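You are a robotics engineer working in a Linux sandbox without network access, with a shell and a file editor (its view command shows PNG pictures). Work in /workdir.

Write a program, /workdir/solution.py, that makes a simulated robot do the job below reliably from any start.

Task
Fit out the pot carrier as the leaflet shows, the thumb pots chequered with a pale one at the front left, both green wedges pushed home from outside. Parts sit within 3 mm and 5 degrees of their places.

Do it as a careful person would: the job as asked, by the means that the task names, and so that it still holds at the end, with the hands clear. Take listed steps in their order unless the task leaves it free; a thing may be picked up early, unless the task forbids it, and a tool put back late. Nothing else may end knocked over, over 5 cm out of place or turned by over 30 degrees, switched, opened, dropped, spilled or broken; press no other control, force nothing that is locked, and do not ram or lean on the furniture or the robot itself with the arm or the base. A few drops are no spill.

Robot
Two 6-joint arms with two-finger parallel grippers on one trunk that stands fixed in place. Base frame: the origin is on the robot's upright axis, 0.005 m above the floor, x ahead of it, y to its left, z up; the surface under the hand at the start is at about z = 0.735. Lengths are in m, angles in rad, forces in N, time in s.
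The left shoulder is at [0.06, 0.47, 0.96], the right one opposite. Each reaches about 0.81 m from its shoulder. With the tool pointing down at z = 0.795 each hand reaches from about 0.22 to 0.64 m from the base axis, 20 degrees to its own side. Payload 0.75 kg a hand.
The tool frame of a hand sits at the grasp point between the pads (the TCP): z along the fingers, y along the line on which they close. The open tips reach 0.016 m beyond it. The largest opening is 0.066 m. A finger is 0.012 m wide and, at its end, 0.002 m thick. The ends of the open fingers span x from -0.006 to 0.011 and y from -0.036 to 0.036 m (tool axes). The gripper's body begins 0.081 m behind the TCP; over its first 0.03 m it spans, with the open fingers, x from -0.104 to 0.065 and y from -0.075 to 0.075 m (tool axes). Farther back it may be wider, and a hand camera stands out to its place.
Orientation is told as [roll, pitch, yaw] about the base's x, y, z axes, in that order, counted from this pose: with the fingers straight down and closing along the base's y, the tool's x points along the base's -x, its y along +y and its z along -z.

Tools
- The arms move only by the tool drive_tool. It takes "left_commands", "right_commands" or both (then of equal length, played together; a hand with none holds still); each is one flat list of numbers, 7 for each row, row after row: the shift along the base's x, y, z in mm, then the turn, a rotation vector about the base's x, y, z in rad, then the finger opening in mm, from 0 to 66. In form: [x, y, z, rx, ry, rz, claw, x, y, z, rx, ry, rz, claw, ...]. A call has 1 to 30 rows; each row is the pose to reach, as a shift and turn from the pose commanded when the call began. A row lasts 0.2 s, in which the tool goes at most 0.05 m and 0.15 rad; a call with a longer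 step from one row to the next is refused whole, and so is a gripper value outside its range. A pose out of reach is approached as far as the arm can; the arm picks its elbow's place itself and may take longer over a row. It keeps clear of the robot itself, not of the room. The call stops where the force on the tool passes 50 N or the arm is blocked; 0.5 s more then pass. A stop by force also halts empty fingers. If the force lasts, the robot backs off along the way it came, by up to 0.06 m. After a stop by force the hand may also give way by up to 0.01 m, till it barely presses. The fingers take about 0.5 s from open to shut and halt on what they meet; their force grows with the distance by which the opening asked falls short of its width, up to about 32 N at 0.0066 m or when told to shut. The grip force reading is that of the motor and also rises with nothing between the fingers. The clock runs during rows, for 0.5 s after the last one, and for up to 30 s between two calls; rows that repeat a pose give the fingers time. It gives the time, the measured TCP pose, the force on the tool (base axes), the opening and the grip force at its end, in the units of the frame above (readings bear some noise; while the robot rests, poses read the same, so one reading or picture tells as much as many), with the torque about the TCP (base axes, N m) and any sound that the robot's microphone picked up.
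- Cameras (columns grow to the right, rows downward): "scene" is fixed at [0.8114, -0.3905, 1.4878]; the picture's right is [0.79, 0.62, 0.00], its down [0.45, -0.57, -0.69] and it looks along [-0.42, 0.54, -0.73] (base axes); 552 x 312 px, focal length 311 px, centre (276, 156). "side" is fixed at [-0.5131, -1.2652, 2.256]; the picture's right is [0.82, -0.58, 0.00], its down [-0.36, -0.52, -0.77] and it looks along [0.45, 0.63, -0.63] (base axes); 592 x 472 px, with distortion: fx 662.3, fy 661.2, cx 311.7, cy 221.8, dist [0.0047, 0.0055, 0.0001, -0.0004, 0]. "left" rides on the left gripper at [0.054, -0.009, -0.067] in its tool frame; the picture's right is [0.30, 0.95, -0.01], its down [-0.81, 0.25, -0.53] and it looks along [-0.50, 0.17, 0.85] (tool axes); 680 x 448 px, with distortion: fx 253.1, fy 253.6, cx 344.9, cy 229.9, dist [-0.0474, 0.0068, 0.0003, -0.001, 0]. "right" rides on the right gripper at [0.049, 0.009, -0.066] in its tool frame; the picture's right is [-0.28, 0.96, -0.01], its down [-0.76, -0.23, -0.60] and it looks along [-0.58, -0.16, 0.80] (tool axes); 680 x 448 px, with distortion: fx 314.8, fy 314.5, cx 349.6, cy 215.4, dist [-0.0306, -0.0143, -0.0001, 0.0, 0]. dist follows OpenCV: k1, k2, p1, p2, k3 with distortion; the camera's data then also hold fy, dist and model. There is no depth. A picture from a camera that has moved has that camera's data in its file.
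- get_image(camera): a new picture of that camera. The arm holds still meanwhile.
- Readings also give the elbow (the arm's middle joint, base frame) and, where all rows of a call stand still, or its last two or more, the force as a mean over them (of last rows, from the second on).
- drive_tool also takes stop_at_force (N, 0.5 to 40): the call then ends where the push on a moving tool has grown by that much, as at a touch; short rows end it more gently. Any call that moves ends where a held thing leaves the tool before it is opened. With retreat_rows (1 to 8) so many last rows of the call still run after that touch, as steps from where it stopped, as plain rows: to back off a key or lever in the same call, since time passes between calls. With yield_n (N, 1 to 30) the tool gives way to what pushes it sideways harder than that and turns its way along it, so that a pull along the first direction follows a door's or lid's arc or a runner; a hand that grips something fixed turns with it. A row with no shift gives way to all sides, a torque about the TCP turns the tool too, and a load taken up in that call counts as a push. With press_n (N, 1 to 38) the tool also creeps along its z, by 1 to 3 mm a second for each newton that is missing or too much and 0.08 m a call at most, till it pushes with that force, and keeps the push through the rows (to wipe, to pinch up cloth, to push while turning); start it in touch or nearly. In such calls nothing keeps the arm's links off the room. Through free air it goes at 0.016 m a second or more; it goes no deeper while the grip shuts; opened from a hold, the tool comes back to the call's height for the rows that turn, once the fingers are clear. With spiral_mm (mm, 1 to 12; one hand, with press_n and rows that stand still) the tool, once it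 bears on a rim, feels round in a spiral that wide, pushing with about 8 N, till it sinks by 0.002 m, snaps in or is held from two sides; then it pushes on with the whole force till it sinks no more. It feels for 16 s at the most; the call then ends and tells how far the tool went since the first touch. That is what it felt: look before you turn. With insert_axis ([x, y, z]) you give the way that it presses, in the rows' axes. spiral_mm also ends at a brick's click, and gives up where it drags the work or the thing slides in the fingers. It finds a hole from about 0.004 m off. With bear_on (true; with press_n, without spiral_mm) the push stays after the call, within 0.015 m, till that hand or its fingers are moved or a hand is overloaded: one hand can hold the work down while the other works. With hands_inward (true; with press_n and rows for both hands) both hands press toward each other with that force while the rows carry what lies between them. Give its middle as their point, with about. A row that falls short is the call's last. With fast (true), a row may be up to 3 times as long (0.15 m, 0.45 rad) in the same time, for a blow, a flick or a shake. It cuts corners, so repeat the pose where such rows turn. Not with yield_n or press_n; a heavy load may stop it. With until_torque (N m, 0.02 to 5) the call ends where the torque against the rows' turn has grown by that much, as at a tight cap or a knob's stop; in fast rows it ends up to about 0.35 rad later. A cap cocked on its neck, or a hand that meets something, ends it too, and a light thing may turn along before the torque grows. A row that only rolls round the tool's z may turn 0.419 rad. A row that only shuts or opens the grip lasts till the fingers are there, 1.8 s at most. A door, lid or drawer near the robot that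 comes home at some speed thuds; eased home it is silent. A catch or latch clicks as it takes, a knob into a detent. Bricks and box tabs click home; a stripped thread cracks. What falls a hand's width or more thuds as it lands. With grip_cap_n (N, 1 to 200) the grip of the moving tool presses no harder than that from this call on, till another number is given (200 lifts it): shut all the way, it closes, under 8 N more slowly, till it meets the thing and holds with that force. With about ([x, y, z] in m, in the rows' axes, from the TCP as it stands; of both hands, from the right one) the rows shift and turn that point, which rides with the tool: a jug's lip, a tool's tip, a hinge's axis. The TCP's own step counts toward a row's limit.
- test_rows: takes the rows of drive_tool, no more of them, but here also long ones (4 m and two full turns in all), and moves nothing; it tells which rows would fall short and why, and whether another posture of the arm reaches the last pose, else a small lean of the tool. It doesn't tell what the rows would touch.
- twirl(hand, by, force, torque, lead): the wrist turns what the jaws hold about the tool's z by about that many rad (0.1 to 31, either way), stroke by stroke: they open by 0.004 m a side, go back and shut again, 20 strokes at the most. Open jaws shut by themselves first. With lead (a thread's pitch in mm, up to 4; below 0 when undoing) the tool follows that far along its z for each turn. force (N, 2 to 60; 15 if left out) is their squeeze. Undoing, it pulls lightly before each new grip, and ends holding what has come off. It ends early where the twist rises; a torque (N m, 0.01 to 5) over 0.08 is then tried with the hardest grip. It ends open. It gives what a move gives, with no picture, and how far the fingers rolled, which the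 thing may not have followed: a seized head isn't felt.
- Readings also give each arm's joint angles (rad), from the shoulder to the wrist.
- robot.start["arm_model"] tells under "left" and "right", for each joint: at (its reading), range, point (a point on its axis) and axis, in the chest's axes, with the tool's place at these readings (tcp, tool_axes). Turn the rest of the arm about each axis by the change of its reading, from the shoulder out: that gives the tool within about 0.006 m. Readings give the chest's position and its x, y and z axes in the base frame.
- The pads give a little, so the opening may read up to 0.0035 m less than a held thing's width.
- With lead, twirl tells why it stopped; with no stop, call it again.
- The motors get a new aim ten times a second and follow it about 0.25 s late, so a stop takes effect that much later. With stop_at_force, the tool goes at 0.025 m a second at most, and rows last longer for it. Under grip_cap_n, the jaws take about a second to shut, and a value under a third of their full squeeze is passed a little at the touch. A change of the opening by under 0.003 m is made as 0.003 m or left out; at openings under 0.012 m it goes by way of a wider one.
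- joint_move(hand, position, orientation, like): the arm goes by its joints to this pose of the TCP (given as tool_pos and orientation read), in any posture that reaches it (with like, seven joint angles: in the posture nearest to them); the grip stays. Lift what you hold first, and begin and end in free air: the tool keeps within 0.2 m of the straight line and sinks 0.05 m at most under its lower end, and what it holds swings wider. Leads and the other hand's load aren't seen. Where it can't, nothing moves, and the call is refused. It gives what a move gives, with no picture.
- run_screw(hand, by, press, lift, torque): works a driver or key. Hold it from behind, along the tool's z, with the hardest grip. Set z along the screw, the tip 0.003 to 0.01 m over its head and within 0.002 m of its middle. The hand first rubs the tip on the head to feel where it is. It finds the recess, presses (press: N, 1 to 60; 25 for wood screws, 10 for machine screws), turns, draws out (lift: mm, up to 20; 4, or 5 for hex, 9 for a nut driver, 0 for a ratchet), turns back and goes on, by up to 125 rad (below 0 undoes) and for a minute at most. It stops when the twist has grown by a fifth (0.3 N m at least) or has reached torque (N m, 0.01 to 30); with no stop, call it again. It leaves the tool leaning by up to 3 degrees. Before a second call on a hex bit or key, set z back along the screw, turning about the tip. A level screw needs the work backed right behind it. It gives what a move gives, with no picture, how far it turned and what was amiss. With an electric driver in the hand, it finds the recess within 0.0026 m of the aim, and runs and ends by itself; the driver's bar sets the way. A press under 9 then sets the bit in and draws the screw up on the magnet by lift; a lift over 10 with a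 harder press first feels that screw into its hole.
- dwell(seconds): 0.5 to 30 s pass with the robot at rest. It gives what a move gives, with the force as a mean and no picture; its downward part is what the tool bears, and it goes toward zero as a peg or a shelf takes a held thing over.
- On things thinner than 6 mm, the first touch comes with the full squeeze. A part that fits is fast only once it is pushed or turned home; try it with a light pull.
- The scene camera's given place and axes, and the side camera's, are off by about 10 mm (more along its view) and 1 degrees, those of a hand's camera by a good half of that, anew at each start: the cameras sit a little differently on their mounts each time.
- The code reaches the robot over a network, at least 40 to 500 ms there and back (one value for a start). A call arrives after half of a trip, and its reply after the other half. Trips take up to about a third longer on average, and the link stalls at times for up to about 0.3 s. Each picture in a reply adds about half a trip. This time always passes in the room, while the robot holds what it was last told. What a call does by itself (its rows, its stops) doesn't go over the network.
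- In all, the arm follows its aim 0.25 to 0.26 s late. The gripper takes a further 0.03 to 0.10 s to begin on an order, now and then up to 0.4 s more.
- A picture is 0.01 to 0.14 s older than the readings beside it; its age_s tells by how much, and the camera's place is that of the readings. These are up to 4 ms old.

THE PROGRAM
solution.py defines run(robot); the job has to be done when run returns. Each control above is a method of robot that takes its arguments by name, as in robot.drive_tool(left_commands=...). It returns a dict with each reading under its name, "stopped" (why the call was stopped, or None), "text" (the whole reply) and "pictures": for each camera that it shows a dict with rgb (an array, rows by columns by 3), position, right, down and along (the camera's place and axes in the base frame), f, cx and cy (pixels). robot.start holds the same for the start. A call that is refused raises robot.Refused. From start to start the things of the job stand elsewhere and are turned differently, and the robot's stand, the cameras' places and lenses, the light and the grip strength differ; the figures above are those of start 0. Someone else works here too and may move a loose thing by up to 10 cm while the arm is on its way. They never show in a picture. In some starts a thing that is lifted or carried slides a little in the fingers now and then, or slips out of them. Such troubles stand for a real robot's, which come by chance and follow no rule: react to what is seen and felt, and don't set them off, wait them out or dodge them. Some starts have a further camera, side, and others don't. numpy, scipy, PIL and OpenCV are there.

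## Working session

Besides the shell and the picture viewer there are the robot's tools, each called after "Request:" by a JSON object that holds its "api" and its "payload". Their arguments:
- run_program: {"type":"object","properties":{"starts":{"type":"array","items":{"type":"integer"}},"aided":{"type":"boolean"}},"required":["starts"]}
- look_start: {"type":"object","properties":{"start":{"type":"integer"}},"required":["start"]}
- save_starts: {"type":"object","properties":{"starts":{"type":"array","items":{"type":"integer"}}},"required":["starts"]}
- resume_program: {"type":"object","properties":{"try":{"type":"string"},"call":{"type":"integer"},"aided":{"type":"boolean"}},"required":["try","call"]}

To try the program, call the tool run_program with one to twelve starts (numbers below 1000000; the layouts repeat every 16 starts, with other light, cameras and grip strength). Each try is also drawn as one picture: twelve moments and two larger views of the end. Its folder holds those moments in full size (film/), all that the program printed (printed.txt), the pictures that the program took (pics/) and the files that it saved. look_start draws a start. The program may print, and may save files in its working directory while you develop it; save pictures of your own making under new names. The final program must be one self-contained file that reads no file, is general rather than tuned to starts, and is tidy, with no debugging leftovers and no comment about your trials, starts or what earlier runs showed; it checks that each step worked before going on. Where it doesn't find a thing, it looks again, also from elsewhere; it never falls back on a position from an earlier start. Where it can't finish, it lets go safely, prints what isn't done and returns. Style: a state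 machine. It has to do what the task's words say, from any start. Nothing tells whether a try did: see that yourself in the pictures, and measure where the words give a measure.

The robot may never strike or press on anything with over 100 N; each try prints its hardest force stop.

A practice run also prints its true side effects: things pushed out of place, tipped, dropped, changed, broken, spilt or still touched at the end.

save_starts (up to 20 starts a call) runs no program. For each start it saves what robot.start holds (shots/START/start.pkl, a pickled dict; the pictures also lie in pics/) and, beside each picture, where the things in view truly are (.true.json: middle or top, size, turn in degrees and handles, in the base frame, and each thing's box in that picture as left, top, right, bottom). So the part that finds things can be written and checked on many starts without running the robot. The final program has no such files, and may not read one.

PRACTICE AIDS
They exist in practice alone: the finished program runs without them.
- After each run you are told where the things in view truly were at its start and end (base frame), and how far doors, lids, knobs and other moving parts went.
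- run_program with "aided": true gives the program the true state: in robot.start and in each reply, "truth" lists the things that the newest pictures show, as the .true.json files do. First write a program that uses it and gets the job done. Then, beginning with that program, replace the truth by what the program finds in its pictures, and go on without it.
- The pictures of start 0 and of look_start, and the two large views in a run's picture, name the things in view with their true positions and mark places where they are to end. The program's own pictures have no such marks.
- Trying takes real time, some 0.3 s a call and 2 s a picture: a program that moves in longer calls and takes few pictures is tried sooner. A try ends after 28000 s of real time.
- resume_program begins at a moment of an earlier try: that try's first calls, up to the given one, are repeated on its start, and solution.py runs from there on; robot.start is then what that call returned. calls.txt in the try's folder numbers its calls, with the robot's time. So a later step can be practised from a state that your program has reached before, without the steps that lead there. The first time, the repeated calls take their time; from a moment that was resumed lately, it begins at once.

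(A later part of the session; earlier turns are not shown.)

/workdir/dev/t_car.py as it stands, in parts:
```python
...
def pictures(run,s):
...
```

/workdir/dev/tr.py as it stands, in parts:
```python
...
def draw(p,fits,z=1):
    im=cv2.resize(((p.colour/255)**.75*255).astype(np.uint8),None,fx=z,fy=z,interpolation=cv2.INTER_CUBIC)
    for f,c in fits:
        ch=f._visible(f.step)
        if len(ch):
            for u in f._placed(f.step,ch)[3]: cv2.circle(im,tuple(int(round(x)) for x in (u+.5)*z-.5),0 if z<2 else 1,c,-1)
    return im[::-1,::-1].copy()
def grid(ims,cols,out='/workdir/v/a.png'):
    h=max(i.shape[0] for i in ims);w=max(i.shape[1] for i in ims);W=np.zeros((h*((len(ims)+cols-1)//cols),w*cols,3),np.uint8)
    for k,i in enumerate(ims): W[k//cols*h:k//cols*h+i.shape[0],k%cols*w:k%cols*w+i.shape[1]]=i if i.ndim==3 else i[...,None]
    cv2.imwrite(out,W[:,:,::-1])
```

```bash
cd /workdir && cat src/d_world.py
```

```text
# ---------------------------------------------------------------- what is known of the scene

def doubt(shift, turn):
    """Covariance of a pose from standard deviations in mm and degrees."""
    return np.diag(np.r_[np.ones(3) * shift * MM, np.ones(3) * turn * DEG] ** 2)


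def in_own_axes(spread, place):
    """A covariance that is given along the outer axes, told in a pose's own."""
    turn = adjoint(pose(rot=place[:3, :3].T))
    return turn @ spread @ turn.T


class Body:
    """A thing whose pose is kept relative to what it rests on or is held by."""

    def __init__(self, kind, parent, local, slots):
        self.kind, self.parent, self.local, self.slots = kind, parent, local, slots
        self.sightings = self.misses = 0
        self.shades, self.keyhole_vote = [], 0.0

    @property
    def solid(self):
        return SOLIDS[self.kind]

    @property
    def place(self):
        return self.local if self.parent is None else self.parent.place @ self.local

    def motion(self, size):
        """How the body moves in the base frame with each number of the filter's state."""
        out = np.zeros((6, size)) if self.parent is None else self.parent.motion(size)
        out[:, self.slots] += adjoint(self.place)
        return out

    def correct(self, change):
        self.local = nudged(self.local, change[self.slots])


def told_camera(data):
    u, _, vt = np.linalg.svd(np.array([data["right"], data["down"], data["along"]]).T)
    return pose(data["position"], u @ vt)


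class Hand:
    """Where a hand truly is: its readings, put right by the errors found so far."""

    ERRORS = np.r_[0.015, 0.015, 0.015, 0.04, 0.04, 0.04, np.full(7, 0.008),
                   np.full(3, 0.001), 0.003, 0.003]
    DRIFT = doubt(0.7, 0.12)
    NOISE = doubt(0.2, 0.06)

    def __init__(self, start, name, scene):
        self.name, self.chain = name, Chain(start, name)
        self.gap = start[name + "_finger_gap"]
        self.read = read_pose(start, name)
        self.q = self.chain.joints(self.read)
        self.told_mount = inv(self.read) @ told_camera(start["pictures"][name])
        self.lens = Lens(start["pictures"][name])
        self.errors, self.drift, self.noise = np.zeros(len(self.ERRORS)), np.zeros(6), np.zeros(6)
        self.error_slots = scene.grow(np.diag(self.ERRORS ** 2))
        self.drift_slots, self.noise_slots = scene.grow(self.DRIFT), scene.grow(self.NOISE)
        self.camera = Body("camera", self, self.told_mount, scene.grow(doubt((3.5, 3.5, 6), 0.45)))
        self.table_hue, self.calibrations = None, 0
        self.place = self.true_pose(self.read)

    def _joint_errors(self, q):
        """What each error adds to each joint: an offset, and sag under the links' weight."""
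        axes, _, tool = self.chain.links(q)
        upper, fore = np.sin(q[1] + UPPER_BEND), np.sin(q[1] + q[2])
        hand = axes @ np.array([-tool[1, 2], tool[0, 2], 0])
        sag = np.zeros((6, 7))
        sag[1, :3], sag[2, 3:5] = (upper, fore, hand[1]), (fore, hand[2])
        sag[3, 5], sag[4, 6] = hand[3], hand[4]
        return np.c_[np.eye(6), sag]

    def true_pose(self, read):
        q, foot = self.chain.joints(read), pose(self.chain.shoulder)
        bent = self.chain.tool(q + self._joint_errors(q) @ self.errors[:13])
        tool = bent @ inv(self.chain.tool(q)) @ read
        return nudged(nudged(foot, np.r_[self.errors[13:], 0]) @ inv(foot) @ tool,
                      self.drift + self.noise)

    def reading_for(self, place):
        """What the arm reads when the tool truly is at this pose."""
        read = place
        for _ in range(4):
            read = read @ inv(self.true_pose(read)) @ place
        return read

    def motion(self, size):
        axes, points, _ = self.chain.links(self.q)
        screws = np.c_[np.cross(points, axes), axes].T
        out = np.zeros((6, size))
        out[:, self.error_slots] = np.c_[screws @ self._joint_errors(self.q),
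                                         adjoint(pose(self.chain.shoulder))[:, :5]]
        out[:, self.drift_slots] = out[:, self.noise_slots] = adjoint(self.place)
        return out

    def correct(self, change):
        self.errors = self.errors + change[self.error_slots]
        self.drift = self.drift + change[self.drift_slots]
        self.noise = self.noise + change[self.noise_slots]
        self.camera.correct(change)
        self.place = self.true_pose(self.read)

    def shapes(self):
        return self.chain.shapes(self.place, self.gap)


def with_scale(spread, scale_doubt):
    out = np.pad(spread, (0, 1))
    out[6, 6] = scale_doubt ** 2
    return out


MODEL_DOUBT = with_scale(doubt(0.1, 0.04), 0.001)
SETTLING = with_scale(doubt(0.4, 0.3), 0.005)


class Scene:
    """A Kalman filter over the parts' poses, their common scale and the arms' errors."""

    def __init__(self, start):
        self.spread = np.zeros((0, 0))
        self.scale, self.scale_slot = 0.965, self.grow(np.eye(1) * 0.03 ** 2)
        self.hands = {name: Hand(start, name, self) for name in HANDS}
        self.table = Body("table", None, pose((0, 0, 0.74)), self.grow(doubt((0, 0, 8), 0)))
        self.ground = Ground()
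        self.bodies = []
        self.spare_slots = []

    @property
    def table_z(self):
        return self.table.local[2, 3]

    def grow(self, spread):
        old, more = len(self.spread), len(spread)
        self.spread = np.pad(self.spread, (0, more))
        self.spread[old:, old:] = spread
        return slice(old, old + more)

    def _fade(self, slots, keep, fresh):
        self.spread[slots] *= keep
        self.spread[:, slots] *= keep
        self.spread[slots, slots] += (1 - keep ** 2) * fresh

    def of_kind(self, kind):
        return [b for b in self.bodies if b.kind == kind]

    def held_by(self, hand):
        return next((b for b in self.bodies if b.parent is hand), None)

    def other_hand(self, hand):
        return next(h for h in self.hands.values() if h is not hand)

    def shape(self, body, place=None):
        return Shape(body.solid, body.place if place is None else place, self.scale)

    def shapes(self, but=()):
        return [self.shape(b) for b in self.bodies if b not in but]

    def add(self, kind, place, spread, parent=None):
        slots = self.spare_slots.pop() if self.spare_slots else self.grow(spread)
        self.bodies.append(Body(kind, None, place, slots))
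        self.put(self.bodies[-1], parent or self.table, place, spread)
        return self.bodies[-1]

    def remove(self, body):
        if body in self.bodies:
            self.bodies.remove(body)
            self.spare_slots.append(body.slots)

    def put(self, body, parent, place, spread):
        """The body now goes with this parent, at about this pose."""
        body.parent, body.local, body.misses = parent, inv(parent.place) @ place, 0
        self._fade(body.slots, 0, spread)

    def loosen(self, body, spread):
        self.spread[body.slots, body.slots] += spread

    def turn(self, body, by):
        """Gives a body other axes, where its shape lets it be taken either way."""
        carry = adjoint(inv(by))
        body.local = body.local @ by
        self.spread[body.slots] = carry @ self.spread[body.slots]
        self.spread[:, body.slots] = self.spread[:, body.slots] @ carry.T

    def set_reading(self, hand, read):
        way = offset(hand.read, read)
        gone = np.linalg.norm(way[:3]) / 0.4 + np.linalg.norm(way[3:]) / 1.5
        slow, quick = np.exp(-gone), np.exp(-20 * gone)
        self._fade(hand.drift_slots, slow, hand.DRIFT)
        self._fade(hand.noise_slots, quick, hand.NOISE)
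        hand.drift, hand.noise = hand.drift * slow, hand.noise * quick
        hand.read, hand.q = read, hand.chain.joints(read)
        hand.place = hand.true_pose(read)

    def _rows(self, body, other):
        """How the state moves the body, in its own axes, against the other."""
        size = len(self.spread)
        rows = np.zeros((7, size))
        rows[:6] = adjoint(inv(body.place)) @ (body.motion(size) - other.motion(size))
        rows[6, self.scale_slot] = body.kind in SOLIDS
        return rows

    def doubt_between(self, body, other):
        rows = self._rows(body, other)
        return rows @ self.spread @ rows.T

    def absorb(self, body, camera, fit):
        rows = self._rows(body, camera)
        shared = self.spread @ rows.T
        gain = shared @ np.linalg.inv(np.eye(7) + fit.information @ (rows @ shared + MODEL_DOUBT))
        change = gain @ fit.pull
        self.spread -= gain @ fit.information @ shared.T
        self.spread = (self.spread + self.spread.T) / 2
        self.scale += change[self.scale_slot][0]
        for thing in [self.table, *self.hands.values(), *self.bodies]:
            thing.correct(change)

    def take_in(self, hand, data):
        """Makes a Picture of a camera's data; these also tell where the arm reads itself."""
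        self.set_reading(hand, told_camera(data) @ inv(hand.told_mount))
        picture = Picture(data, hand.table_hue)
        picture.hand, picture.read, picture.gap = hand, hand.read, hand.gap
        picture.camera, picture.other_arm = hand.camera.place, self.other_hand(hand).shapes()
        return picture

    def screens(self, picture, but=()):
        """What may hide things in a picture, in the camera's axes, each with a margin."""
        back = inv(picture.camera)
        fingers = finger_shapes(inv(picture.hand.camera.local), picture.gap)
        arm = zip(picture.other_arm, (1.5 * MM, 1.5 * MM, 4 * MM, 10 * MM))
        return ([(finger, 0.6 * MM) for finger in fingers]
                + [(Shape(s.solid, back @ s.place), margin) for s, margin in arm]
                + [(self.shape(b, back @ b.place), 0.0) for b in self.bodies if b not in but])

    def recall(self, picture):
        """Goes back to the posture in which a picture was taken."""
        self.set_reading(picture.hand, picture.read)
        picture.camera = picture.hand.camera.place

    def edge_fit(self, picture, kind, place, but=(), usable=None):
        solid = SOLIDS[kind]
        if kind == "sign" and abs(place[2, 1]) < 0.5:
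            usable = apply(place, solid.points * self.scale)[:, 2] > self.table_z + STAND_HIGH * MM
        return EdgeFit(picture, solid, inv(picture.camera) @ place, self.scale,
                       self.screens(picture, but), usable)

    def see_fingers(self, picture):
        """Finds how the camera sits on its hand from the fingers in its picture."""
        hand = picture.hand
        solid = finger_ends(hand.gap)
        fingers = self.add("fingers", hand.place, doubt(0.15, 0.15), hand)
        fit = EdgeFit(picture, solid, inv(hand.camera.local), 1.0,
                      usable=solid.points[:, 2] > solid.low[2] + 0.5 * MM)
        fit.solve(self.doubt_between(fingers, hand.camera))
        if fit.share > 0.45:
            self.absorb(fingers, hand.camera, fit)
        self.remove(fingers)
        picture.camera = hand.camera.place
        return fit

    def see(self, picture, body, more=None, least=0.5):
        """Fits a known body: True if it is there, False if not, None if it can't be told."""
        camera = picture.hand.camera
        fit = body.fit = self.edge_fit(picture, body.kind, body.place, [body])
        if fit.count < 25:
            return None
        spread = self.doubt_between(body, camera)
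        if more is not None:
            spread[:6, :6] += more
        if fit.solve(spread).share < least + 5 / fit.count:
            return False
        if more is not None:
            self.loosen(body, more)
        self.absorb(body, camera, fit)
        picture.camera = camera.place
        body.sightings += 1
        return True

    def study_pot(self, picture, pot):
        """Notes how red a pot is, and whether it fits better a quarter turn round."""
        quarter = flat_pose(0, 0, 0, np.pi / 2)
        as_is, turned = (self.edge_fit(picture, "pot", pot.place @ by, [pot]).solve(SETTLING)
                         for by in (np.eye(4), quarter))
        if as_is.share > 0.6 and as_is.count > 60:
            within = (pot.solid.points - pot.solid.outward * 2 * MM)[as_is.chosen]
            pixels = picture.pixels(apply(pot.place, within * self.scale))
            pot.shades.append(np.median(picture.sample(picture.red, pixels)) - picture.table_hue[2])
            pot.keyhole_vote += as_is.count * (as_is.snug - turned.snug)
            if pot.keyhole_vote < 0:
                self.turn(pot, quarter)
                pot.keyhole_vote *= -1
```

```bash
cd /workdir && cat src/e_search.py src/e_space.py src/f_arms.py
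```

```text
# ---------------------------------------------------------------- finding parts on the table

DEBUG = False
STUFF = {"sign": "black", "wedge": "green"}
COUNTS = {"handle": 1, "long divider": 1, "pot": 8, "short divider": 3, "sign": 1, "wedge": 2}
PERIODS = {"pot": np.pi / 2, "wedge": 2 * np.pi}
AT_REST = {kind: doubt((2.5, 2.5, 0.3), (0.3, 0.3, 4)) if kind in ("pot", "handle", "wedge")
           else doubt((2.5, 2.5, 3), (2, 1.5, 3)) for kind in COUNTS}


def covered(picture, shapes):
    """Which pixels these shapes, given in the camera's axes, cover."""
    mask = np.zeros(picture.size[::-1], np.uint8)
    for shape in shapes:
        for piece in shape.solid.pieces:
            points = apply(shape.place, piece * shape.scale)
            points = np.linspace(points[:, None], points, 5).reshape(-1, 3)
            points = points[points[:, 2] > 0.3 * np.linalg.norm(points, axis=1)]
            if len(points) > 2:
                outline = cv2.convexHull(np.round(picture.project(points)).astype(np.int32))
                cv2.fillConvexPoly(mask, outline, 1)
    return cv2.dilate(mask, np.ones((5, 5))) > 0


class Search:
    """Looks through pictures for a kind of part, at every spot and turn on the table."""

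    def __init__(self, scene, pictures, kind, rest, blur):
        self.scene, self.pictures, self.kind, self.blur = scene, pictures, kind, blur
        self.solid, self.cell = SOLIDS[kind], 1.3 * blur * MM
        corners = self.solid.corners @ rest.T * scene.scale
        middle = (corners.min(0) + corners.max(0)) / 2
        self.lying = pose((-middle[0], -middle[1], -corners[:, 2].min()), rest)
        self.radius = np.linalg.norm((corners - middle)[:, :2], axis=1).max()
        self._choose_edges()

    def _choose_edges(self):
        """Takes points on the edges that show from most sides, and points just within."""
        solid = self.solid
        eyes = [rot_z(a) @ (0.2, 0, 0.35) for a in np.arange(8) * np.pi / 4 + 0.3]
        lifted = solid.points + solid.outward * 0.1 * MM
        shown = np.mean([solid.hit(eye, lifted) > 1 for eye in apply(inv(self.lying), eyes)], 0)
        chosen = np.flatnonzero((shown > 0.6) & ~solid.hollow)
        ways = np.abs(solid.along[chosen]).argmax(1)
        chosen = chosen[np.argsort(solid.rank[chosen] * np.bincount(ways)[ways] ** 0.3)[:240]]
        chosen = np.random.default_rng(0).permutation(chosen)[:60]
        points = solid.points[chosen] * self.scene.scale
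        self.points = apply(self.lying, points)
        self.ahead = apply(self.lying, points + solid.along[chosen] * MM)
        self.within = apply(self.lying, points - solid.outward[chosen] * 2.7 * MM)[:24]

    def _filled(self, spots, height):
        """Whether the pictures leave room for the part's colour at this height over each spot."""
        points = np.dstack([spots, np.full(spots.shape[:2], self.scene.table_z + height)])
        votes = np.zeros(spots.shape[:2])
        for picture in self.pictures:
            pixels = picture.pixels(points)
            stuff = cv2.dilate(picture.stuff[STUFF.get(self.kind, "wood")], np.ones((5, 5)))
            vote = np.where(picture.explained, 0, 3 * stuff - 2).astype(np.float32)
            near = np.linalg.norm(points - picture.camera[:3, 3], axis=2) < 0.6
            votes += picture.sample(vote, pixels) * picture.inside(pixels) * near
        return np.sign(np.round(votes))

    def _roomy_places(self, period):
        """Rows of x, y and turn at which the part would lie within its colour."""
        spots = np.stack(np.mgrid[0.15:0.85:self.cell, -0.42:0.72:self.cell], -1)
        levels, level_of = np.unique(np.round(self.within[:, 2] / 0.006), return_inverse=True)
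        rim = int(self.radius / self.cell) + 2
        filled = np.array([np.pad(self._filled(spots, self.within[level_of == k, 2].mean()), rim)
                           for k in range(len(levels))], np.int8)
        rows, columns = spots.shape[:2]
        places, fills = [], []
        for yaw in np.arange(0, period, min(1.2 * self.cell / self.radius, 0.14)):
            cells = np.round((self.within @ rot_z(yaw).T)[:, :2] / self.cell).astype(int) + rim
            fill = sum(filled[k, i:i + rows, j:j + columns] for k, (i, j) in zip(level_of, cells))
            roomy = fill > 0.55 * len(cells)
            places.append(np.c_[spots[roomy], np.full(roomy.sum(), yaw)])
            fills.append(fill[roomy])
        return np.concatenate(places)[np.argsort(-np.concatenate(fills), kind="stable")[:150000]]

    def _edge_scores(self, places, count):
        turns = Rotation.from_rotvec(places[:, 2:] * UP).as_matrix().transpose(0, 2, 1)
        feet = np.c_[places[:, :2], np.full(len(places), self.scene.table_z)]
        total, weight = np.zeros(len(places)), np.zeros(len(places))
        for picture in self.pictures:
            near = (picture.inside(picture.pixels(feet), -20)
                    & (np.linalg.norm(feet - picture.camera[:3, 3], axis=1) < 0.55))
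            axes = (turns[near] @ picture.camera[:3, :3]).astype(np.float32)
            origins = apply(inv(picture.camera), feet[near]).astype(np.float32)[:, None]
            pixels, ahead = (picture.project(p[:count].astype(np.float32) @ axes + origins)
                             for p in (self.points, self.ahead))
            column, row = np.clip(pixels + 0.5, 0, picture.size - 1).astype(int).transpose(2, 0, 1)
            shown = picture.inside(pixels) & ~picture.explained[row, column]
            bins = bin_of((ahead - pixels)[..., ::-1] * (-1, 1))
            total[near] += (picture.edge_maps(self.blur / 2)[bins, row, column] * shown).sum(1)
            weight[near] += shown.sum(1)
        return total / (weight + 0.6 * count)

    def best(self, number, period):
        """The likeliest poses, no two of them alike."""
        places = self._roomy_places(period)
        for count, kept in ((16, 6000), (60, 2000)):
            if len(places):
                scores = self._edge_scores(places, count)
                places = places[np.argsort(-scores)[:min(kept, (scores > 0.1).sum())]]
        found = []
        while len(places) and len(found) < number:
            x, y, yaw = places[0]
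            found.append(flat_pose(x, y, self.scene.table_z, yaw) @ self.lying)
            apart = (np.hypot(places[:, 0] - x, places[:, 1] - y)
                     + self.radius * np.abs(wrap(places[:, 2] - yaw, period)))
            places = places[apart > 5 * self.cell]
        return found


def explain(scene, picture):
    picture.explained = covered(picture, [shape for shape, _ in scene.screens(picture)])


def find_carrier(scene, pictures):
    """Finds the carrier picture by picture, as the arms' errors aren't known yet."""
    spread, found = with_scale(doubt((8, 8, 10), 2.3), 0.02), []
    on_holder = SOLIDS["carrier"].points[:, 1] < -68 * MM
    half_turn, front = flat_pose(0, 0, 0, np.pi), np.zeros(3)
    for picture in pictures:
        explain(scene, picture)
        for place in Search(scene, [picture], "carrier", np.eye(3), 6).best(3, np.pi):
            fit = scene.edge_fit(picture, "carrier", place).solve(spread)
            if fit.share > 0.72 and fit.count > 250:
                place = nudged(place, fit.step[:6])
                found.append((fit.share, picture, place))
                for way in (place, place @ half_turn):
                    holder = scene.edge_fit(picture, "carrier", way, usable=on_holder)
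                    front -= way[:3, 1] * holder.count * (holder.solve(SETTLING).share - 0.5)
                break
    if not found:
        return None
    found.sort(key=lambda f: -f[0])
    place = found[0][2] @ (half_turn if found[0][2][:3, 1] @ front > 0 else np.eye(4))
    carrier = scene.add("carrier", flat_pose(*place[:2, 3], scene.table_z, yaw_of(place)),
                        doubt((25, 25, 0.05), (0.02, 0.02, 5)))
    surest = [picture for _, picture, _ in found]
    for picture in surest + [p for p in pictures if p not in surest]:
        scene.recall(picture)
        picture.hand.calibrations += bool(scene.see(picture, carrier, least=0.7))
    return carrier


def support(scene, pictures, kind, place):
    """The share of a supposed part's edges that the three best pictures of it show."""
    spread = in_own_axes(doubt((2, 2, 1.5), (0.7, 0.7, 2)), place)
    near = sorted(pictures, key=lambda p: np.linalg.norm((p.camera - place)[:3, 3]))
    fits = [scene.edge_fit(p, kind, place) for p in near if p.inside(p.pixels(place[:3, 3]), -60)]
    fits = [f.solve(with_scale(spread, 0.003)) for f in sorted(fits, key=lambda f: -f.count)[:3]]
    return sum(f.share * f.count for f in fits) / (sum(f.count for f in fits) + 12)


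def find_parts(scene, pictures, kind, number, rests):
    """Adds up to that many parts of a kind, lying in one of the given ways, and returns them."""
    for picture in pictures:
        scene.recall(picture)
        explain(scene, picture)
    places = [place for rest, period in rests
              for place in Search(scene, pictures, kind, rest, 2.4).best(5 + 3 * number, period)]
    shares = [support(scene, pictures, kind, place) for place in places]
    found = []
    for k in np.argsort(shares)[::-1]:
        shape = Shape(SOLIDS[kind], places[k], scene.scale)
        if DEBUG and clearance([shape], scene.shapes(), 0) > -2.5 * MM: print('%.2f' % shares[k], end=' ')
        if (shares[k] > 0.58 and len(found) < number
                and clearance([shape], scene.shapes(), 0) > -2.5 * MM):
            found.append(scene.add(kind, places[k], in_own_axes(AT_REST[kind], places[k])))
    for picture in pictures:
        scene.recall(picture)
        for body in found:
            if scene.see(picture, body, least=0.65) and kind == "pot":
                scene.study_pot(picture, body)
    return found


# ---------------------------------------------------------------- free space and viewpoints

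class Ground:
    """How high something may stand on each spot, judging by where bare table was seen."""

    CELL, CORNER = 0.01, np.array([0.0, -0.6])
    LEVELS = (0.23, 0.17, 0.12, 0.08, 0.05, 0.025, 0.0)

    def __init__(self):
        self.spots = np.stack(np.mgrid[:100, :150], -1) * self.CELL + self.CORNER
        own_room = (self.spots[..., 0] < 0.27) & (np.abs(self.spots[..., 1]) < 0.6)
        self.height = np.where(own_room, 0.06, 0.26)

    def take_in(self, picture, table_z):
        bare = cv2.erode(picture.table, np.ones((3, 3)))
        for level in self.LEVELS:
            points = np.dstack([self.spots, np.full(self.height.shape, table_z + level)])
            pixels = picture.pixels(points)
            near = np.linalg.norm(points - picture.camera[:3, 3], axis=2) < 0.7
            free = near & picture.inside(pixels) & (picture.sample(bare, pixels) > 0.7)
            self.height[free] = np.minimum(self.height[free], level)

    def at(self, points):
        cells = np.round((points[..., :2] - self.CORNER) / self.CELL).astype(int)
        cells = np.clip(cells, 0, np.array(self.height.shape) - 1)
        return self.height[cells[..., 0], cells[..., 1]]

    def risk(self, shape, table_z):
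        """The share of a shape that lies where something unseen may stand."""
        points = shape.outline()
        return np.mean(points[:, 2] - table_z < self.at(points))


def room_for(scene, shapes, others, most):
    """How far these shapes stay from the others and from the table."""
    lowest = min(shape.corners()[:, 2].min() for shape in shapes)
    return clearance(shapes, others, min(most, lowest - scene.table_z))


def cheapest(options, further_cost):
    """The best of (cost, option) pairs, where the rest of the cost is slow to work out."""
    best, least = None, np.inf
    for cost, option in sorted(options, key=lambda pair: pair[0]):
        if cost >= least:
            break
        cost += further_cost(option)
        if cost < least:
            best, least = option, cost
    return least, best


SIGHT_LINE = 20 * DEG


def viewpoint(scene, hand, points, distance, slant, but=(), keep_off=(), unlike=(), floor=0.0):
    """A tool pose from which the hand's camera sees the points, from a new side if it can."""
    middle, mount = points.mean(0), hand.camera.local
    bearing = np.arctan2(*(middle - hand.chain.shoulder)[1::-1])
    options = []
    for turn, tip, roll, far in itertools.product(np.arange(-100, 101, 20), np.arange(0, 71, 14),
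                                                  (-25, 0, 25), (1, 1.3, 1.7)):
        rot = (rot_z(bearing + turn * DEG) @ rot_x(roll * DEG)
               @ rot_y(SIGHT_LINE - tip * DEG) @ DOWN)
        sight = rot @ rot_y(-SIGHT_LINE)[:, 2]
        tool = pose(middle - sight * distance * far - rot @ mount[:3, 3], rot)
        cost = hand.chain.strain(tool)
        if cost < np.inf and tool[2, 3] > scene.table_z + floor:
            cost += ((np.arccos(-sight[2]) / DEG - slant) / 25) ** 2 + abs(roll) / 80
            cost += 4 * (far - 1) + 0.2 * np.linalg.norm(hand.chain.joints(tool) - hand.q)
            cost += sum(2.5 * np.exp(-(np.linalg.norm(sight - unit(middle - eye)) / 0.45) ** 2)
                        for eye in unlike)
            options.append((cost, tool))
    things, screens = scene.shapes(), scene.shapes(but)
    arm = scene.other_hand(hand).shapes() + list(keep_off)

    def further_cost(tool):
        shapes, camera = hand.chain.shapes(tool, hand.gap), tool @ mount
        if room_for(scene, shapes, things, 0.03) < 0.03 or clearance(shapes, arm, 0.045) < 0.045:
            return np.inf
        hidden = ~hand.lens.inside(hand.lens.project(apply(inv(camera), points)), 12)
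        for shape in shapes[:2] + screens + arm:
            hidden |= shape.hides(camera[:3, 3], points)
        return 10 * hidden.mean() + 30 * scene.ground.risk(shapes[2], scene.table_z)

    return cheapest(options, further_cost)[1]


# ---------------------------------------------------------------- moving the arms

OPEN = 0.066


class Trouble(Exception):
    """A step didn't work out."""


class Arm:
    """Drives one hand. Poses are true ones, unless they are called readings or aims."""

    def __init__(self, robot, scene, hand):
        self.robot, self.scene, self.hand, self.chain = robot, scene, hand, hand.chain
        self.aim, self.claw, self.lag = hand.read, OPEN, np.zeros(6)
        self.rest = pose(self.chain.shoulder * (1, 0.85, 1) + (0.24, 0, 0.08), DOWN)

    def send(self, aims, **options):
        """Plays the aims row by row; False if the arm was stopped."""
        for first in range(0, len(aims), 30):
            batch = aims[first:first + 30]
            rows = [[*(aim[:3, 3] - self.aim[:3, 3]) / MM,
                     *rot_log(aim[:3, :3] @ self.aim[:3, :3].T), self.claw / MM] for aim in batch]
            options[self.hand.name + "_commands"] = np.ravel(rows).tolist()
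            reply = self.robot.drive_tool(**options)
            for name, hand in self.scene.hands.items():
                hand.gap = reply[name + "_finger_gap"]
                self.scene.set_reading(hand, read_pose(reply, name))
            self.aim = self.hand.read if reply["stopped"] else batch[-1]
            if reply["stopped"]:
                return False
        return True

    def rows_through(self, aims):
        """The aims, with more put between them where a step is too long for one row."""
        rows = []
        for a, b in zip([self.aim] + aims, aims):
            way = offset(a, b)
            count = int(max(np.linalg.norm(way[:3]) / 0.048, np.linalg.norm(way[3:]) / 0.145)) + 1
            rows += [between(a, b, (k + 1) / count) for k in range(count)]
        return rows

    def play(self, q):
        """How far each joint's aim must lead it before friction lets it move."""
        reach = np.hypot(*(self.chain.tool(q)[:2, 3] - self.chain.shoulder[:2]))
        return np.array([2.3, 1 + 27 * reach, 4, 1.2, 2, 2]) / 1000

    def follow(self, readings, touching=False, **options):
        """Goes through the readings, with each joint's aim led by its play and its lag."""
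        path = np.array([self.hand.q] + [self.chain.joints(r) for r in readings])
        steps = np.diff(path, axis=0)
        pushes = np.clip(np.r_[steps[:1], steps] / 0.002, -1, 1)
        aims = [self.chain.drawn_in(self.chain.tool(q + self.lag + self.play(q) * push), 0.603)
                for q, push in zip(path, pushes)]
        if not self.send(self.rows_through(aims), **options):
            return False
        if not touching:
            gain = 0.8 if np.abs(steps).sum() > 0.3 else 0.4
            self.lag = np.clip(self.lag + gain * (path[-1] - self.hand.q), -0.06, 0.06)
        return True

    def glide(self, goal, step=0.012, **options):
        """Goes straight to a pose."""
        return self.follow(self.line(self.hand.place, goal, step) or [self.hand.read], **options)

    def shapes(self, tool):
        held = self.scene.held_by(self.hand)
        load = [self.scene.shape(held, tool @ held.local)] if held else []
        return self.chain.shapes(tool, max(self.hand.gap, self.claw)) + load

    def _way_to(self, goal):
        """Readings along the lowest way that is free: up, across by the joints, and down."""
        scene, hand, chain = self.scene, self.hand, self.chain
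        things, arm = scene.shapes([scene.held_by(hand)]), scene.other_hand(hand).shapes()
        ends = [hand.place, goal]

        def room(tool):
            shapes = self.shapes(tool)
            return min(room_for(scene, shapes, things, 0.03), clearance(shapes, arm, 0.045) / 1.5)

        def wanted(tool):
            ways = [np.linalg.norm((tool - end)[:2, 3]) + 0.1 * np.linalg.norm(offset(tool, end)[3:])
                    for end in ends]
            return min(0.028, *(0.7 * r - 0.002 + 0.3 * way for r, way in zip(rooms, ways)))

        rooms = [room(end) for end in ends]
        for height in min(goal[2, 3], hand.place[2, 3]) + np.arange(0, 0.36, 0.03):
            tops = [shifted(end, UP * max(0, height - end[2, 3])) for end in ends]
            a, b = (chain.joints(chain.drawn_in(hand.reading_for(top), 0.595)) for top in tops)
            count = int(np.abs((b - a) * (2, 2, 2, 1, 1, 1)).max() / 0.12) + 1
            way = (self.line(ends[0], tops[0], 0.03)
                   + [chain.tool(q) for q in np.linspace(a, b, count + 1)[1:]]
                   + self.line(tops[1], ends[1], 0.03))
            if all(room(tool) >= wanted(tool) for tool in map(hand.true_pose, way)):
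                return way
        return None

    def line(self, start, goal, step):
        way = offset(start, goal)
        count = int(np.ceil((np.linalg.norm(way[:3]) + 0.15 * np.linalg.norm(way[3:])) / step - 1e-6))
        return [self.chain.drawn_in(self.hand.reading_for(between(start, goal, (k + 1) / count)))
                for k in range(count)]

    def travel(self, goal):
        """Goes through free air; False if no way is free."""
        way = self._way_to(goal)
        if way and not self.follow(way):
            raise Trouble(f"the {self.hand.name} arm was stopped on its way")
        return bool(way)

    def snap(self):
        name = self.hand.name
        return self.scene.take_in(self.hand, self.robot.get_image(camera=name)["pictures"][name])
```

```bash
cd /workdir && for f in build rec rp tr dry x_survey t_car t_find mont; do echo "#### $f"; cat dev/$f.py; done; cat env.sh
```

```text
#### build
import glob,sys
def source(extra=()):
    return ''.join(open(f).read() for f in sorted(glob.glob('/workdir/src/*.py'))+list(extra))
if __name__=='__main__':
    open('/workdir/dev/lib.py','w').write(source())
    if len(sys.argv)>1: open('/workdir/solution.py','w').write(source([a for a in sys.argv[1:] if a!='final']))
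#### rec


# ---- dev recorder
import pickle as _pk, time as _tm, traceback as _tb
np.set_printoptions(suppress=True, linewidth=200)
class _Rec:
    def __init__(s, robot):
        s.r = robot; s.start = robot.start; s.Refused = robot.Refused; s.f = open('log.pkl', 'wb'); s.n = 0; s.wall = 0
        s.put('start', {}, robot.start)
    def put(s, name, kw, r):
        e = {k: v for k, v in r.items() if k != 'pictures'}
        e['pictures'] = {c: {k: v for k, v in p.items() if k != 'rgb'} for c, p in r.get('pictures', {}).items()}
        e.update(call=name, kw=kw, n=s.n); _pk.dump(e, s.f); s.f.flush()
    def __getattr__(s, name):
        def f(**kw):
            t = _tm.time(); s.n += 1; r = getattr(s.r, name)(**kw); s.wall += _tm.time() - t; s.put(name, kw, r); return r
        return f
_run = run
def run(robot):
    global REC
    REC = _Rec(robot); t = _tm.time()
    try: _run(REC)
    except Exception: print(_tb.format_exc()[-1500:])
    print('calls', REC.n, 'wall %.0f robot %.0f cpu %.0f' % (_tm.time() - t, REC.wall, _tm.process_time()))
#### rp
import pickle,glob,cv2,os
def load(run,start=''):
    d=glob.glob(f'/workdir/runs/{int(run):03d}_start{start if start!="" else "*"}')[0];f=open(d+'/log.pkl','rb');L=[]
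    while True:
        try: L.append(pickle.load(f))
        except Exception: break
    fs=sorted(glob.glob(d+'/pics/*.png'),key=lambda f:int(os.path.basename(f).split('_')[0]))
    L[0]['files']={c:f'{d}/pics/000_{c}.png' for c in L[0]['pictures']};fs=[f for f in fs if not os.path.basename(f).startswith('000_')]
    for e,f in zip([e for e in L if e['call']=='get_image'],fs): e['files']={e['kw']['camera']:f}
    L[0]['start']=int(d.split('start')[-1].split('_')[0]);L[0]['dir']=d
    return L
def full(e):
    return {**e,'pictures':{c:{**p,'rgb':cv2.imread(e['files'][c])[:,:,::-1].copy()} for c,p in e['pictures'].items()}}
#### tr
# truth helpers + overlay drawing (import after lib)
import json,glob,sys,pickle,time
sys.path.insert(0,'/workdir/dev')
from lib import *
np.set_printoptions(suppress=True,linewidth=220)
KIND={'pot carrier':'carrier','black sign':'sign','carrier handle':'handle','locking wedge':'wedge','pale thumb pot':'pot','dark thumb pot':'pot','long divider':'long divider','short divider':'short divider'}
def truth_list(items):
    out=[];sc=[t['size'][0]/.3352 for t in items if t['name']=='carrier handle'];sc=sc[0] if sc else .965
    for t in items:
        if t['name'] not in KIND: continue
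        k=KIND[t['name']];T=flat_pose(*t['centre'],t['yaw']*DEG)@pose(-SOLIDS[k].middle*sc)
        if not any(k==o[0] and np.linalg.norm(o[1][:3,3]-T[:3,3])<.004 for o in out): out.append((k,T,t['name']))
    return out,sc
def truth(start):
    items=[]
    for f in glob.glob(f'/workdir/shots/{start%16}/pics/*.true.json'):
        j=json.load(open(f));items+=j if isinstance(j,list) else j.get('things',j.get('truth'))
    return truth_list(items)
def draw(p,fits,z=1):
    im=cv2.resize(((p.colour/255)**.75*255).astype(np.uint8),None,fx=z,fy=z,interpolation=cv2.INTER_CUBIC)
    for f,c in fits:
        ch=f._visible(f.step)
        if len(ch):
            for u in f._placed(f.step,ch)[3]: cv2.circle(im,tuple(int(round(x)) for x in (u+.5)*z-.5),0 if z<2 else 1,c,-1)
    return im[::-1,::-1].copy()
def grid(ims,cols,out='/workdir/v/a.png'):
    h=max(i.shape[0] for i in ims);w=max(i.shape[1] for i in ims);W=np.zeros((h*((len(ims)+cols-1)//cols),w*cols,3),np.uint8)
    for k,i in enumerate(ims): W[k//cols*h:k//cols*h+i.shape[0],k%cols*w:k%cols*w+i.shape[1]]=i if i.ndim==3 else i[...,None]
    cv2.imwrite(out,W[:,:,::-1])
#### dry
# dry run with an ideal robot (no pictures rendered)
import sys,pickle,os;sys.path.insert(0,'/workdir');os.chdir('/tmp')
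import solution as S,numpy as np
class Fake:
    Refused=RuntimeError
    def __init__(s,n):
        s.start=pickle.load(open(f'/workdir/shots/{n}/start.pkl','rb'));s.T={h:S.read_pose(s.start,h) for h in S.HANDS};s.m={h:S.inv(s.T[h])@S.told_camera(s.start['pictures'][h]) for h in S.HANDS}
    def drive_tool(s,**kw):
        r={'stopped':None,'text':''}
        for h in S.HANDS:
            if h+'_commands' in kw:
                w=np.array(kw[h+'_commands'][-7:]);s.T[h]=S.pose(s.T[h][:3,3]+w[:3]/1000,S.rot_exp(w[3:6])@s.T[h][:3,:3]);print(h[0],len(kw[h+'_commands'])//7,s.T[h][:3,3].round(2),end='; ')
            r.update({h+'_tool_pos':s.T[h][:3,3],h+'_orientation':S.Rotation.from_matrix(s.T[h][:3,:3]@S.DOWN).as_euler('xyz'),h+'_finger_gap':.066})
        return r
    def get_image(s,camera):
        C=s.T[camera]@s.m[camera];return {'pictures':{camera:{**s.start['pictures'][camera],'position':C[:3,3],'right':C[:3,0],'down':C[:3,1],'along':C[:3,2]}}}
S.FRICTION=True
S.run(Fake(int(sys.argv[1])))
#### x_survey

def run(robot):
    scene=Scene(robot.start);A={n:Arm(robot,scene,h) for n,h in scene.hands.items()}
    for n,h in scene.hands.items():
        p=scene.take_in(h,robot.start['pictures'][n]);scene.see_fingers(p);h.table_hue=p.table_hue;scene.ground.take_in(p,scene.table_z)
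    def survey(a,spots):
        eyes=[]
        for x,y in spots:
            pts=np.array([(x+i*.07,y+j*.1,scene.table_z+.02) for i in(-1,0,1) for j in(-1,0,1)])
            T=viewpoint(scene,a.hand,pts,.33,25,floor=.23,unlike=[pts.mean(0)+e for e in eyes[-2:]])
            if T is None or not a.travel(T): print('no view',x,y,T is None);continue
            p=a.snap();scene.ground.take_in(p,scene.table_z);eyes.append(p.camera[:3,3]-pts.mean(0))
    L,R=A['left'],A['right']
    print(R.travel(R.rest))
    survey(L,[(.33,.18),(.5,.1),(.58,.25),(.7,.44),(.52,.48),(.33,.48)])
    L.travel(L.rest)
    survey(R,[(.33,-.1),(.55,-.1),(.5,.1),(.35,.1)])
    R.travel(R.rest)
    if FRICTION:
        out=[];rng=np.random.default_rng(int(robot.start['left_tool_pos'][0]*1e4))
        for k in range(5):
            x,y=rng.uniform(.4,.55),rng.uniform(.12,.3);G=pose((x,y,.975),rot_z(rng.uniform(-1.5,1))@DOWN);G[:3,:3]=rot_z(-.5)@rot_y(-rng.uniform(.15,.5))@rot_z(.5)@G[:3,:3]
            if L.chain.strain(shifted(G,UP*.02))>9: continue
            def rec(tag,z): out.append((k,tag,(L.hand.place-shifted(G,UP*z))[:3,3]*1000,rot_log(L.hand.place[:3,:3]@G[:3,:3].T)*1000,L.hand.q[0],(L.hand.q-L.chain.joints(L.hand.reading_for(shifted(G,UP*z))))*1000))
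            L.travel(shifted(G,UP*.02));rec('travel',.02)
            for rep in range(2):
                for tag,z in [('d8',.008),('d2',.002),('s1',.002),('s2',.002),('s3',.002),('in',-.003),('deep',-.025),('up5',-.02),('up20',-.005),('up45',.02)]:
                    L.glide(shifted(G,UP*z));rec(tag,z)
        _pk.dump(out,open('servo.pkl','wb'))
FRICTION=True
#### t_car
from tr import *
import rp
SETS=[(6,s) for s in (1,2,3)]+[(7,s) for s in range(4,16)]
def pictures(run,s):
    L=rp.load(run,s);st=rp.full(L[0]);sc=Scene(st);P=[]
    for n,h in sc.hands.items():
        p=sc.take_in(h,st['pictures'][n]);sc.see_fingers(p);h.table_hue=p.table_hue;P.append(p)
    for e in L[1:]:
        if e['call']=='get_image': n=e['kw']['camera'];P.append(sc.take_in(sc.hands[n],rp.full(e)['pictures'][n]))
        elif e['n']<30:
            for n,h in sc.hands.items(): sc.set_reading(h,read_pose(e,n))
    return sc,P
if __name__=='__main__':
  ims=[]
  for run,s in SETS:
    sc,P=pictures(run,s);T=[t for t in truth(s)[0] if t[0]=='carrier'][0][1];t=time.time();out=''
    for p in P[2:5]:
        p.explained=covered(p,[x for x,_ in sc.screens(p)])
        F=[]
        for pl in Search(sc,[p],'carrier',np.eye(3),6).best(3,np.pi):
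            f=sc.edge_fit(p,'carrier',pl).solve(np.diag(np.r_[8e-3,8e-3,10e-3,.04,.04,.04,.02]**2));F.append((f.share,f.count,pl,f))
        out+=' | '+' '.join('%.2f/%d:%.0f,%.0f'%(a,c,np.linalg.norm((pl-T)[:2,3])*1000,wrap(yaw_of(pl)-yaw_of(T),np.pi)/DEG) for a,c,pl,f in F)
    print(s,'%.1f'%(time.time()-t),out)
    p=P[min(6,len(P)-1)];m=np.dstack([p.stuff['wood'],p.stuff['green']+.4*p.table,p.stuff['black']]);ims.append(cv2.resize(np.hstack([draw(p,[]),(m[::-1,::-1].clip(0,1)*255).astype(np.uint8)]),None,fx=.42,fy=.42,interpolation=3))
  grid(ims,3)
#### t_find
from t_car import *
import lib;lib.DEBUG=True
for run,s in SETS:
    if s in (4,9,12) or (sys.argv[1:] and str(s) not in sys.argv[1:]): continue
    sc,P=pictures(run,s);TL,scale=truth(s);t=time.time()
    find_carrier(sc,P);print('\n#',s,[h.calibrations for h in sc.hands.values()],end=' ')
    for k,n in COUNTS.items(): print('|',k[:2],end=' ');find_parts(sc,P,k,n,[(np.eye(3),PERIODS.get(k,np.pi))])
    print('\n  %.0fs scale %.3f/%.3f'%(time.time()-t,sc.scale,scale),end=' ')
    for k,T,name in TL:
        b=min(sc.of_kind(k),key=lambda b:np.linalg.norm((b.place-T)[:3,3]),default=None)
        d=np.linalg.norm((b.place-T)[:2,3])*1000 if b else 999;a=wrap(yaw_of(b.place)-yaw_of(T),2*np.pi if k in('carrier','wedge') else np.pi)/DEG if b else 0
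        if d>5 or abs(a)>3: print('BAD',name,T[:2,3].round(2),'%.0f %.0f'%(d,a),end='; ')
        if k=='pot' and d<5: print('%s%.2f/%.0f'%(name[0],np.median(b.shades),b.keyhole_vote),end=' ')
#### mont
import sys
from PIL import Image, ImageDraw
# mont.py out cols scale rot files...
out,cols,sc,rot=sys.argv[1],int(sys.argv[2]),float(sys.argv[3]),int(sys.argv[4])
fs=sys.argv[5:]
ims=[Image.open(f).convert('RGB').rotate(rot) for f in fs]
w,h=int(ims[0].width*sc),int(ims[0].height*sc)
W=Image.new('RGB',(w*cols,h*((len(ims)+cols-1)//cols)))
for i,im in enumerate(ims):
    im=im.resize((w,h),Image.LANCZOS); ImageDraw.Draw(im).text((3,3),fs[i].split('/')[-1],fill=(255,255,0))
    W.paste(im,(w*(i%cols),h*(i//cols)))
W.save(out)
export OMP_NUM_THREADS=1 OPENBLAS_NUM_THREADS=1
```

View /workdir/start0/pics/000_scene.png

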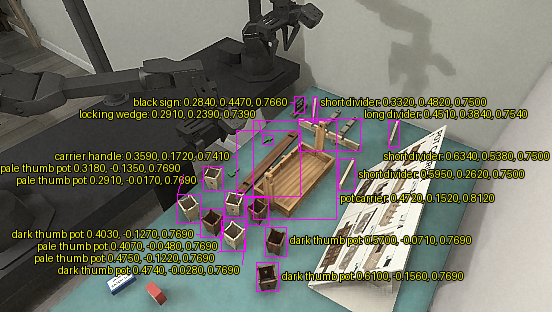

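```bash
cd /workdir && . env.sh && cat > dev/t_show.py <<'E'
from t_car import *
ims=[]
for a in sys.argv[1:]:
    s,k=map(int,a.split(':'));run=6 if s<4 else 7
    sc,P=pictures(run,s);p=P[k];m=np.dstack([p.stuff['wood'],p.stuff['green']+.4*p.table,p.stuff['black']])
    print(s,np.round(p.table_hue,2))
    ims.append(np.hstack([draw(p,[]),(m[::-1,::-1].clip(0,1)*255).astype(np.uint8)]))
grid(ims,1)
E
cd dev && python3 t_show.py 5:2 7:6 11:7 14:6
```

```text
5 [-0.29  0.06 -0.01]
7 [-0.29  0.11 -0.04]
11 [-0.35 -0.14 -0.05]
14 [-0.2   0.07  0.07]
```

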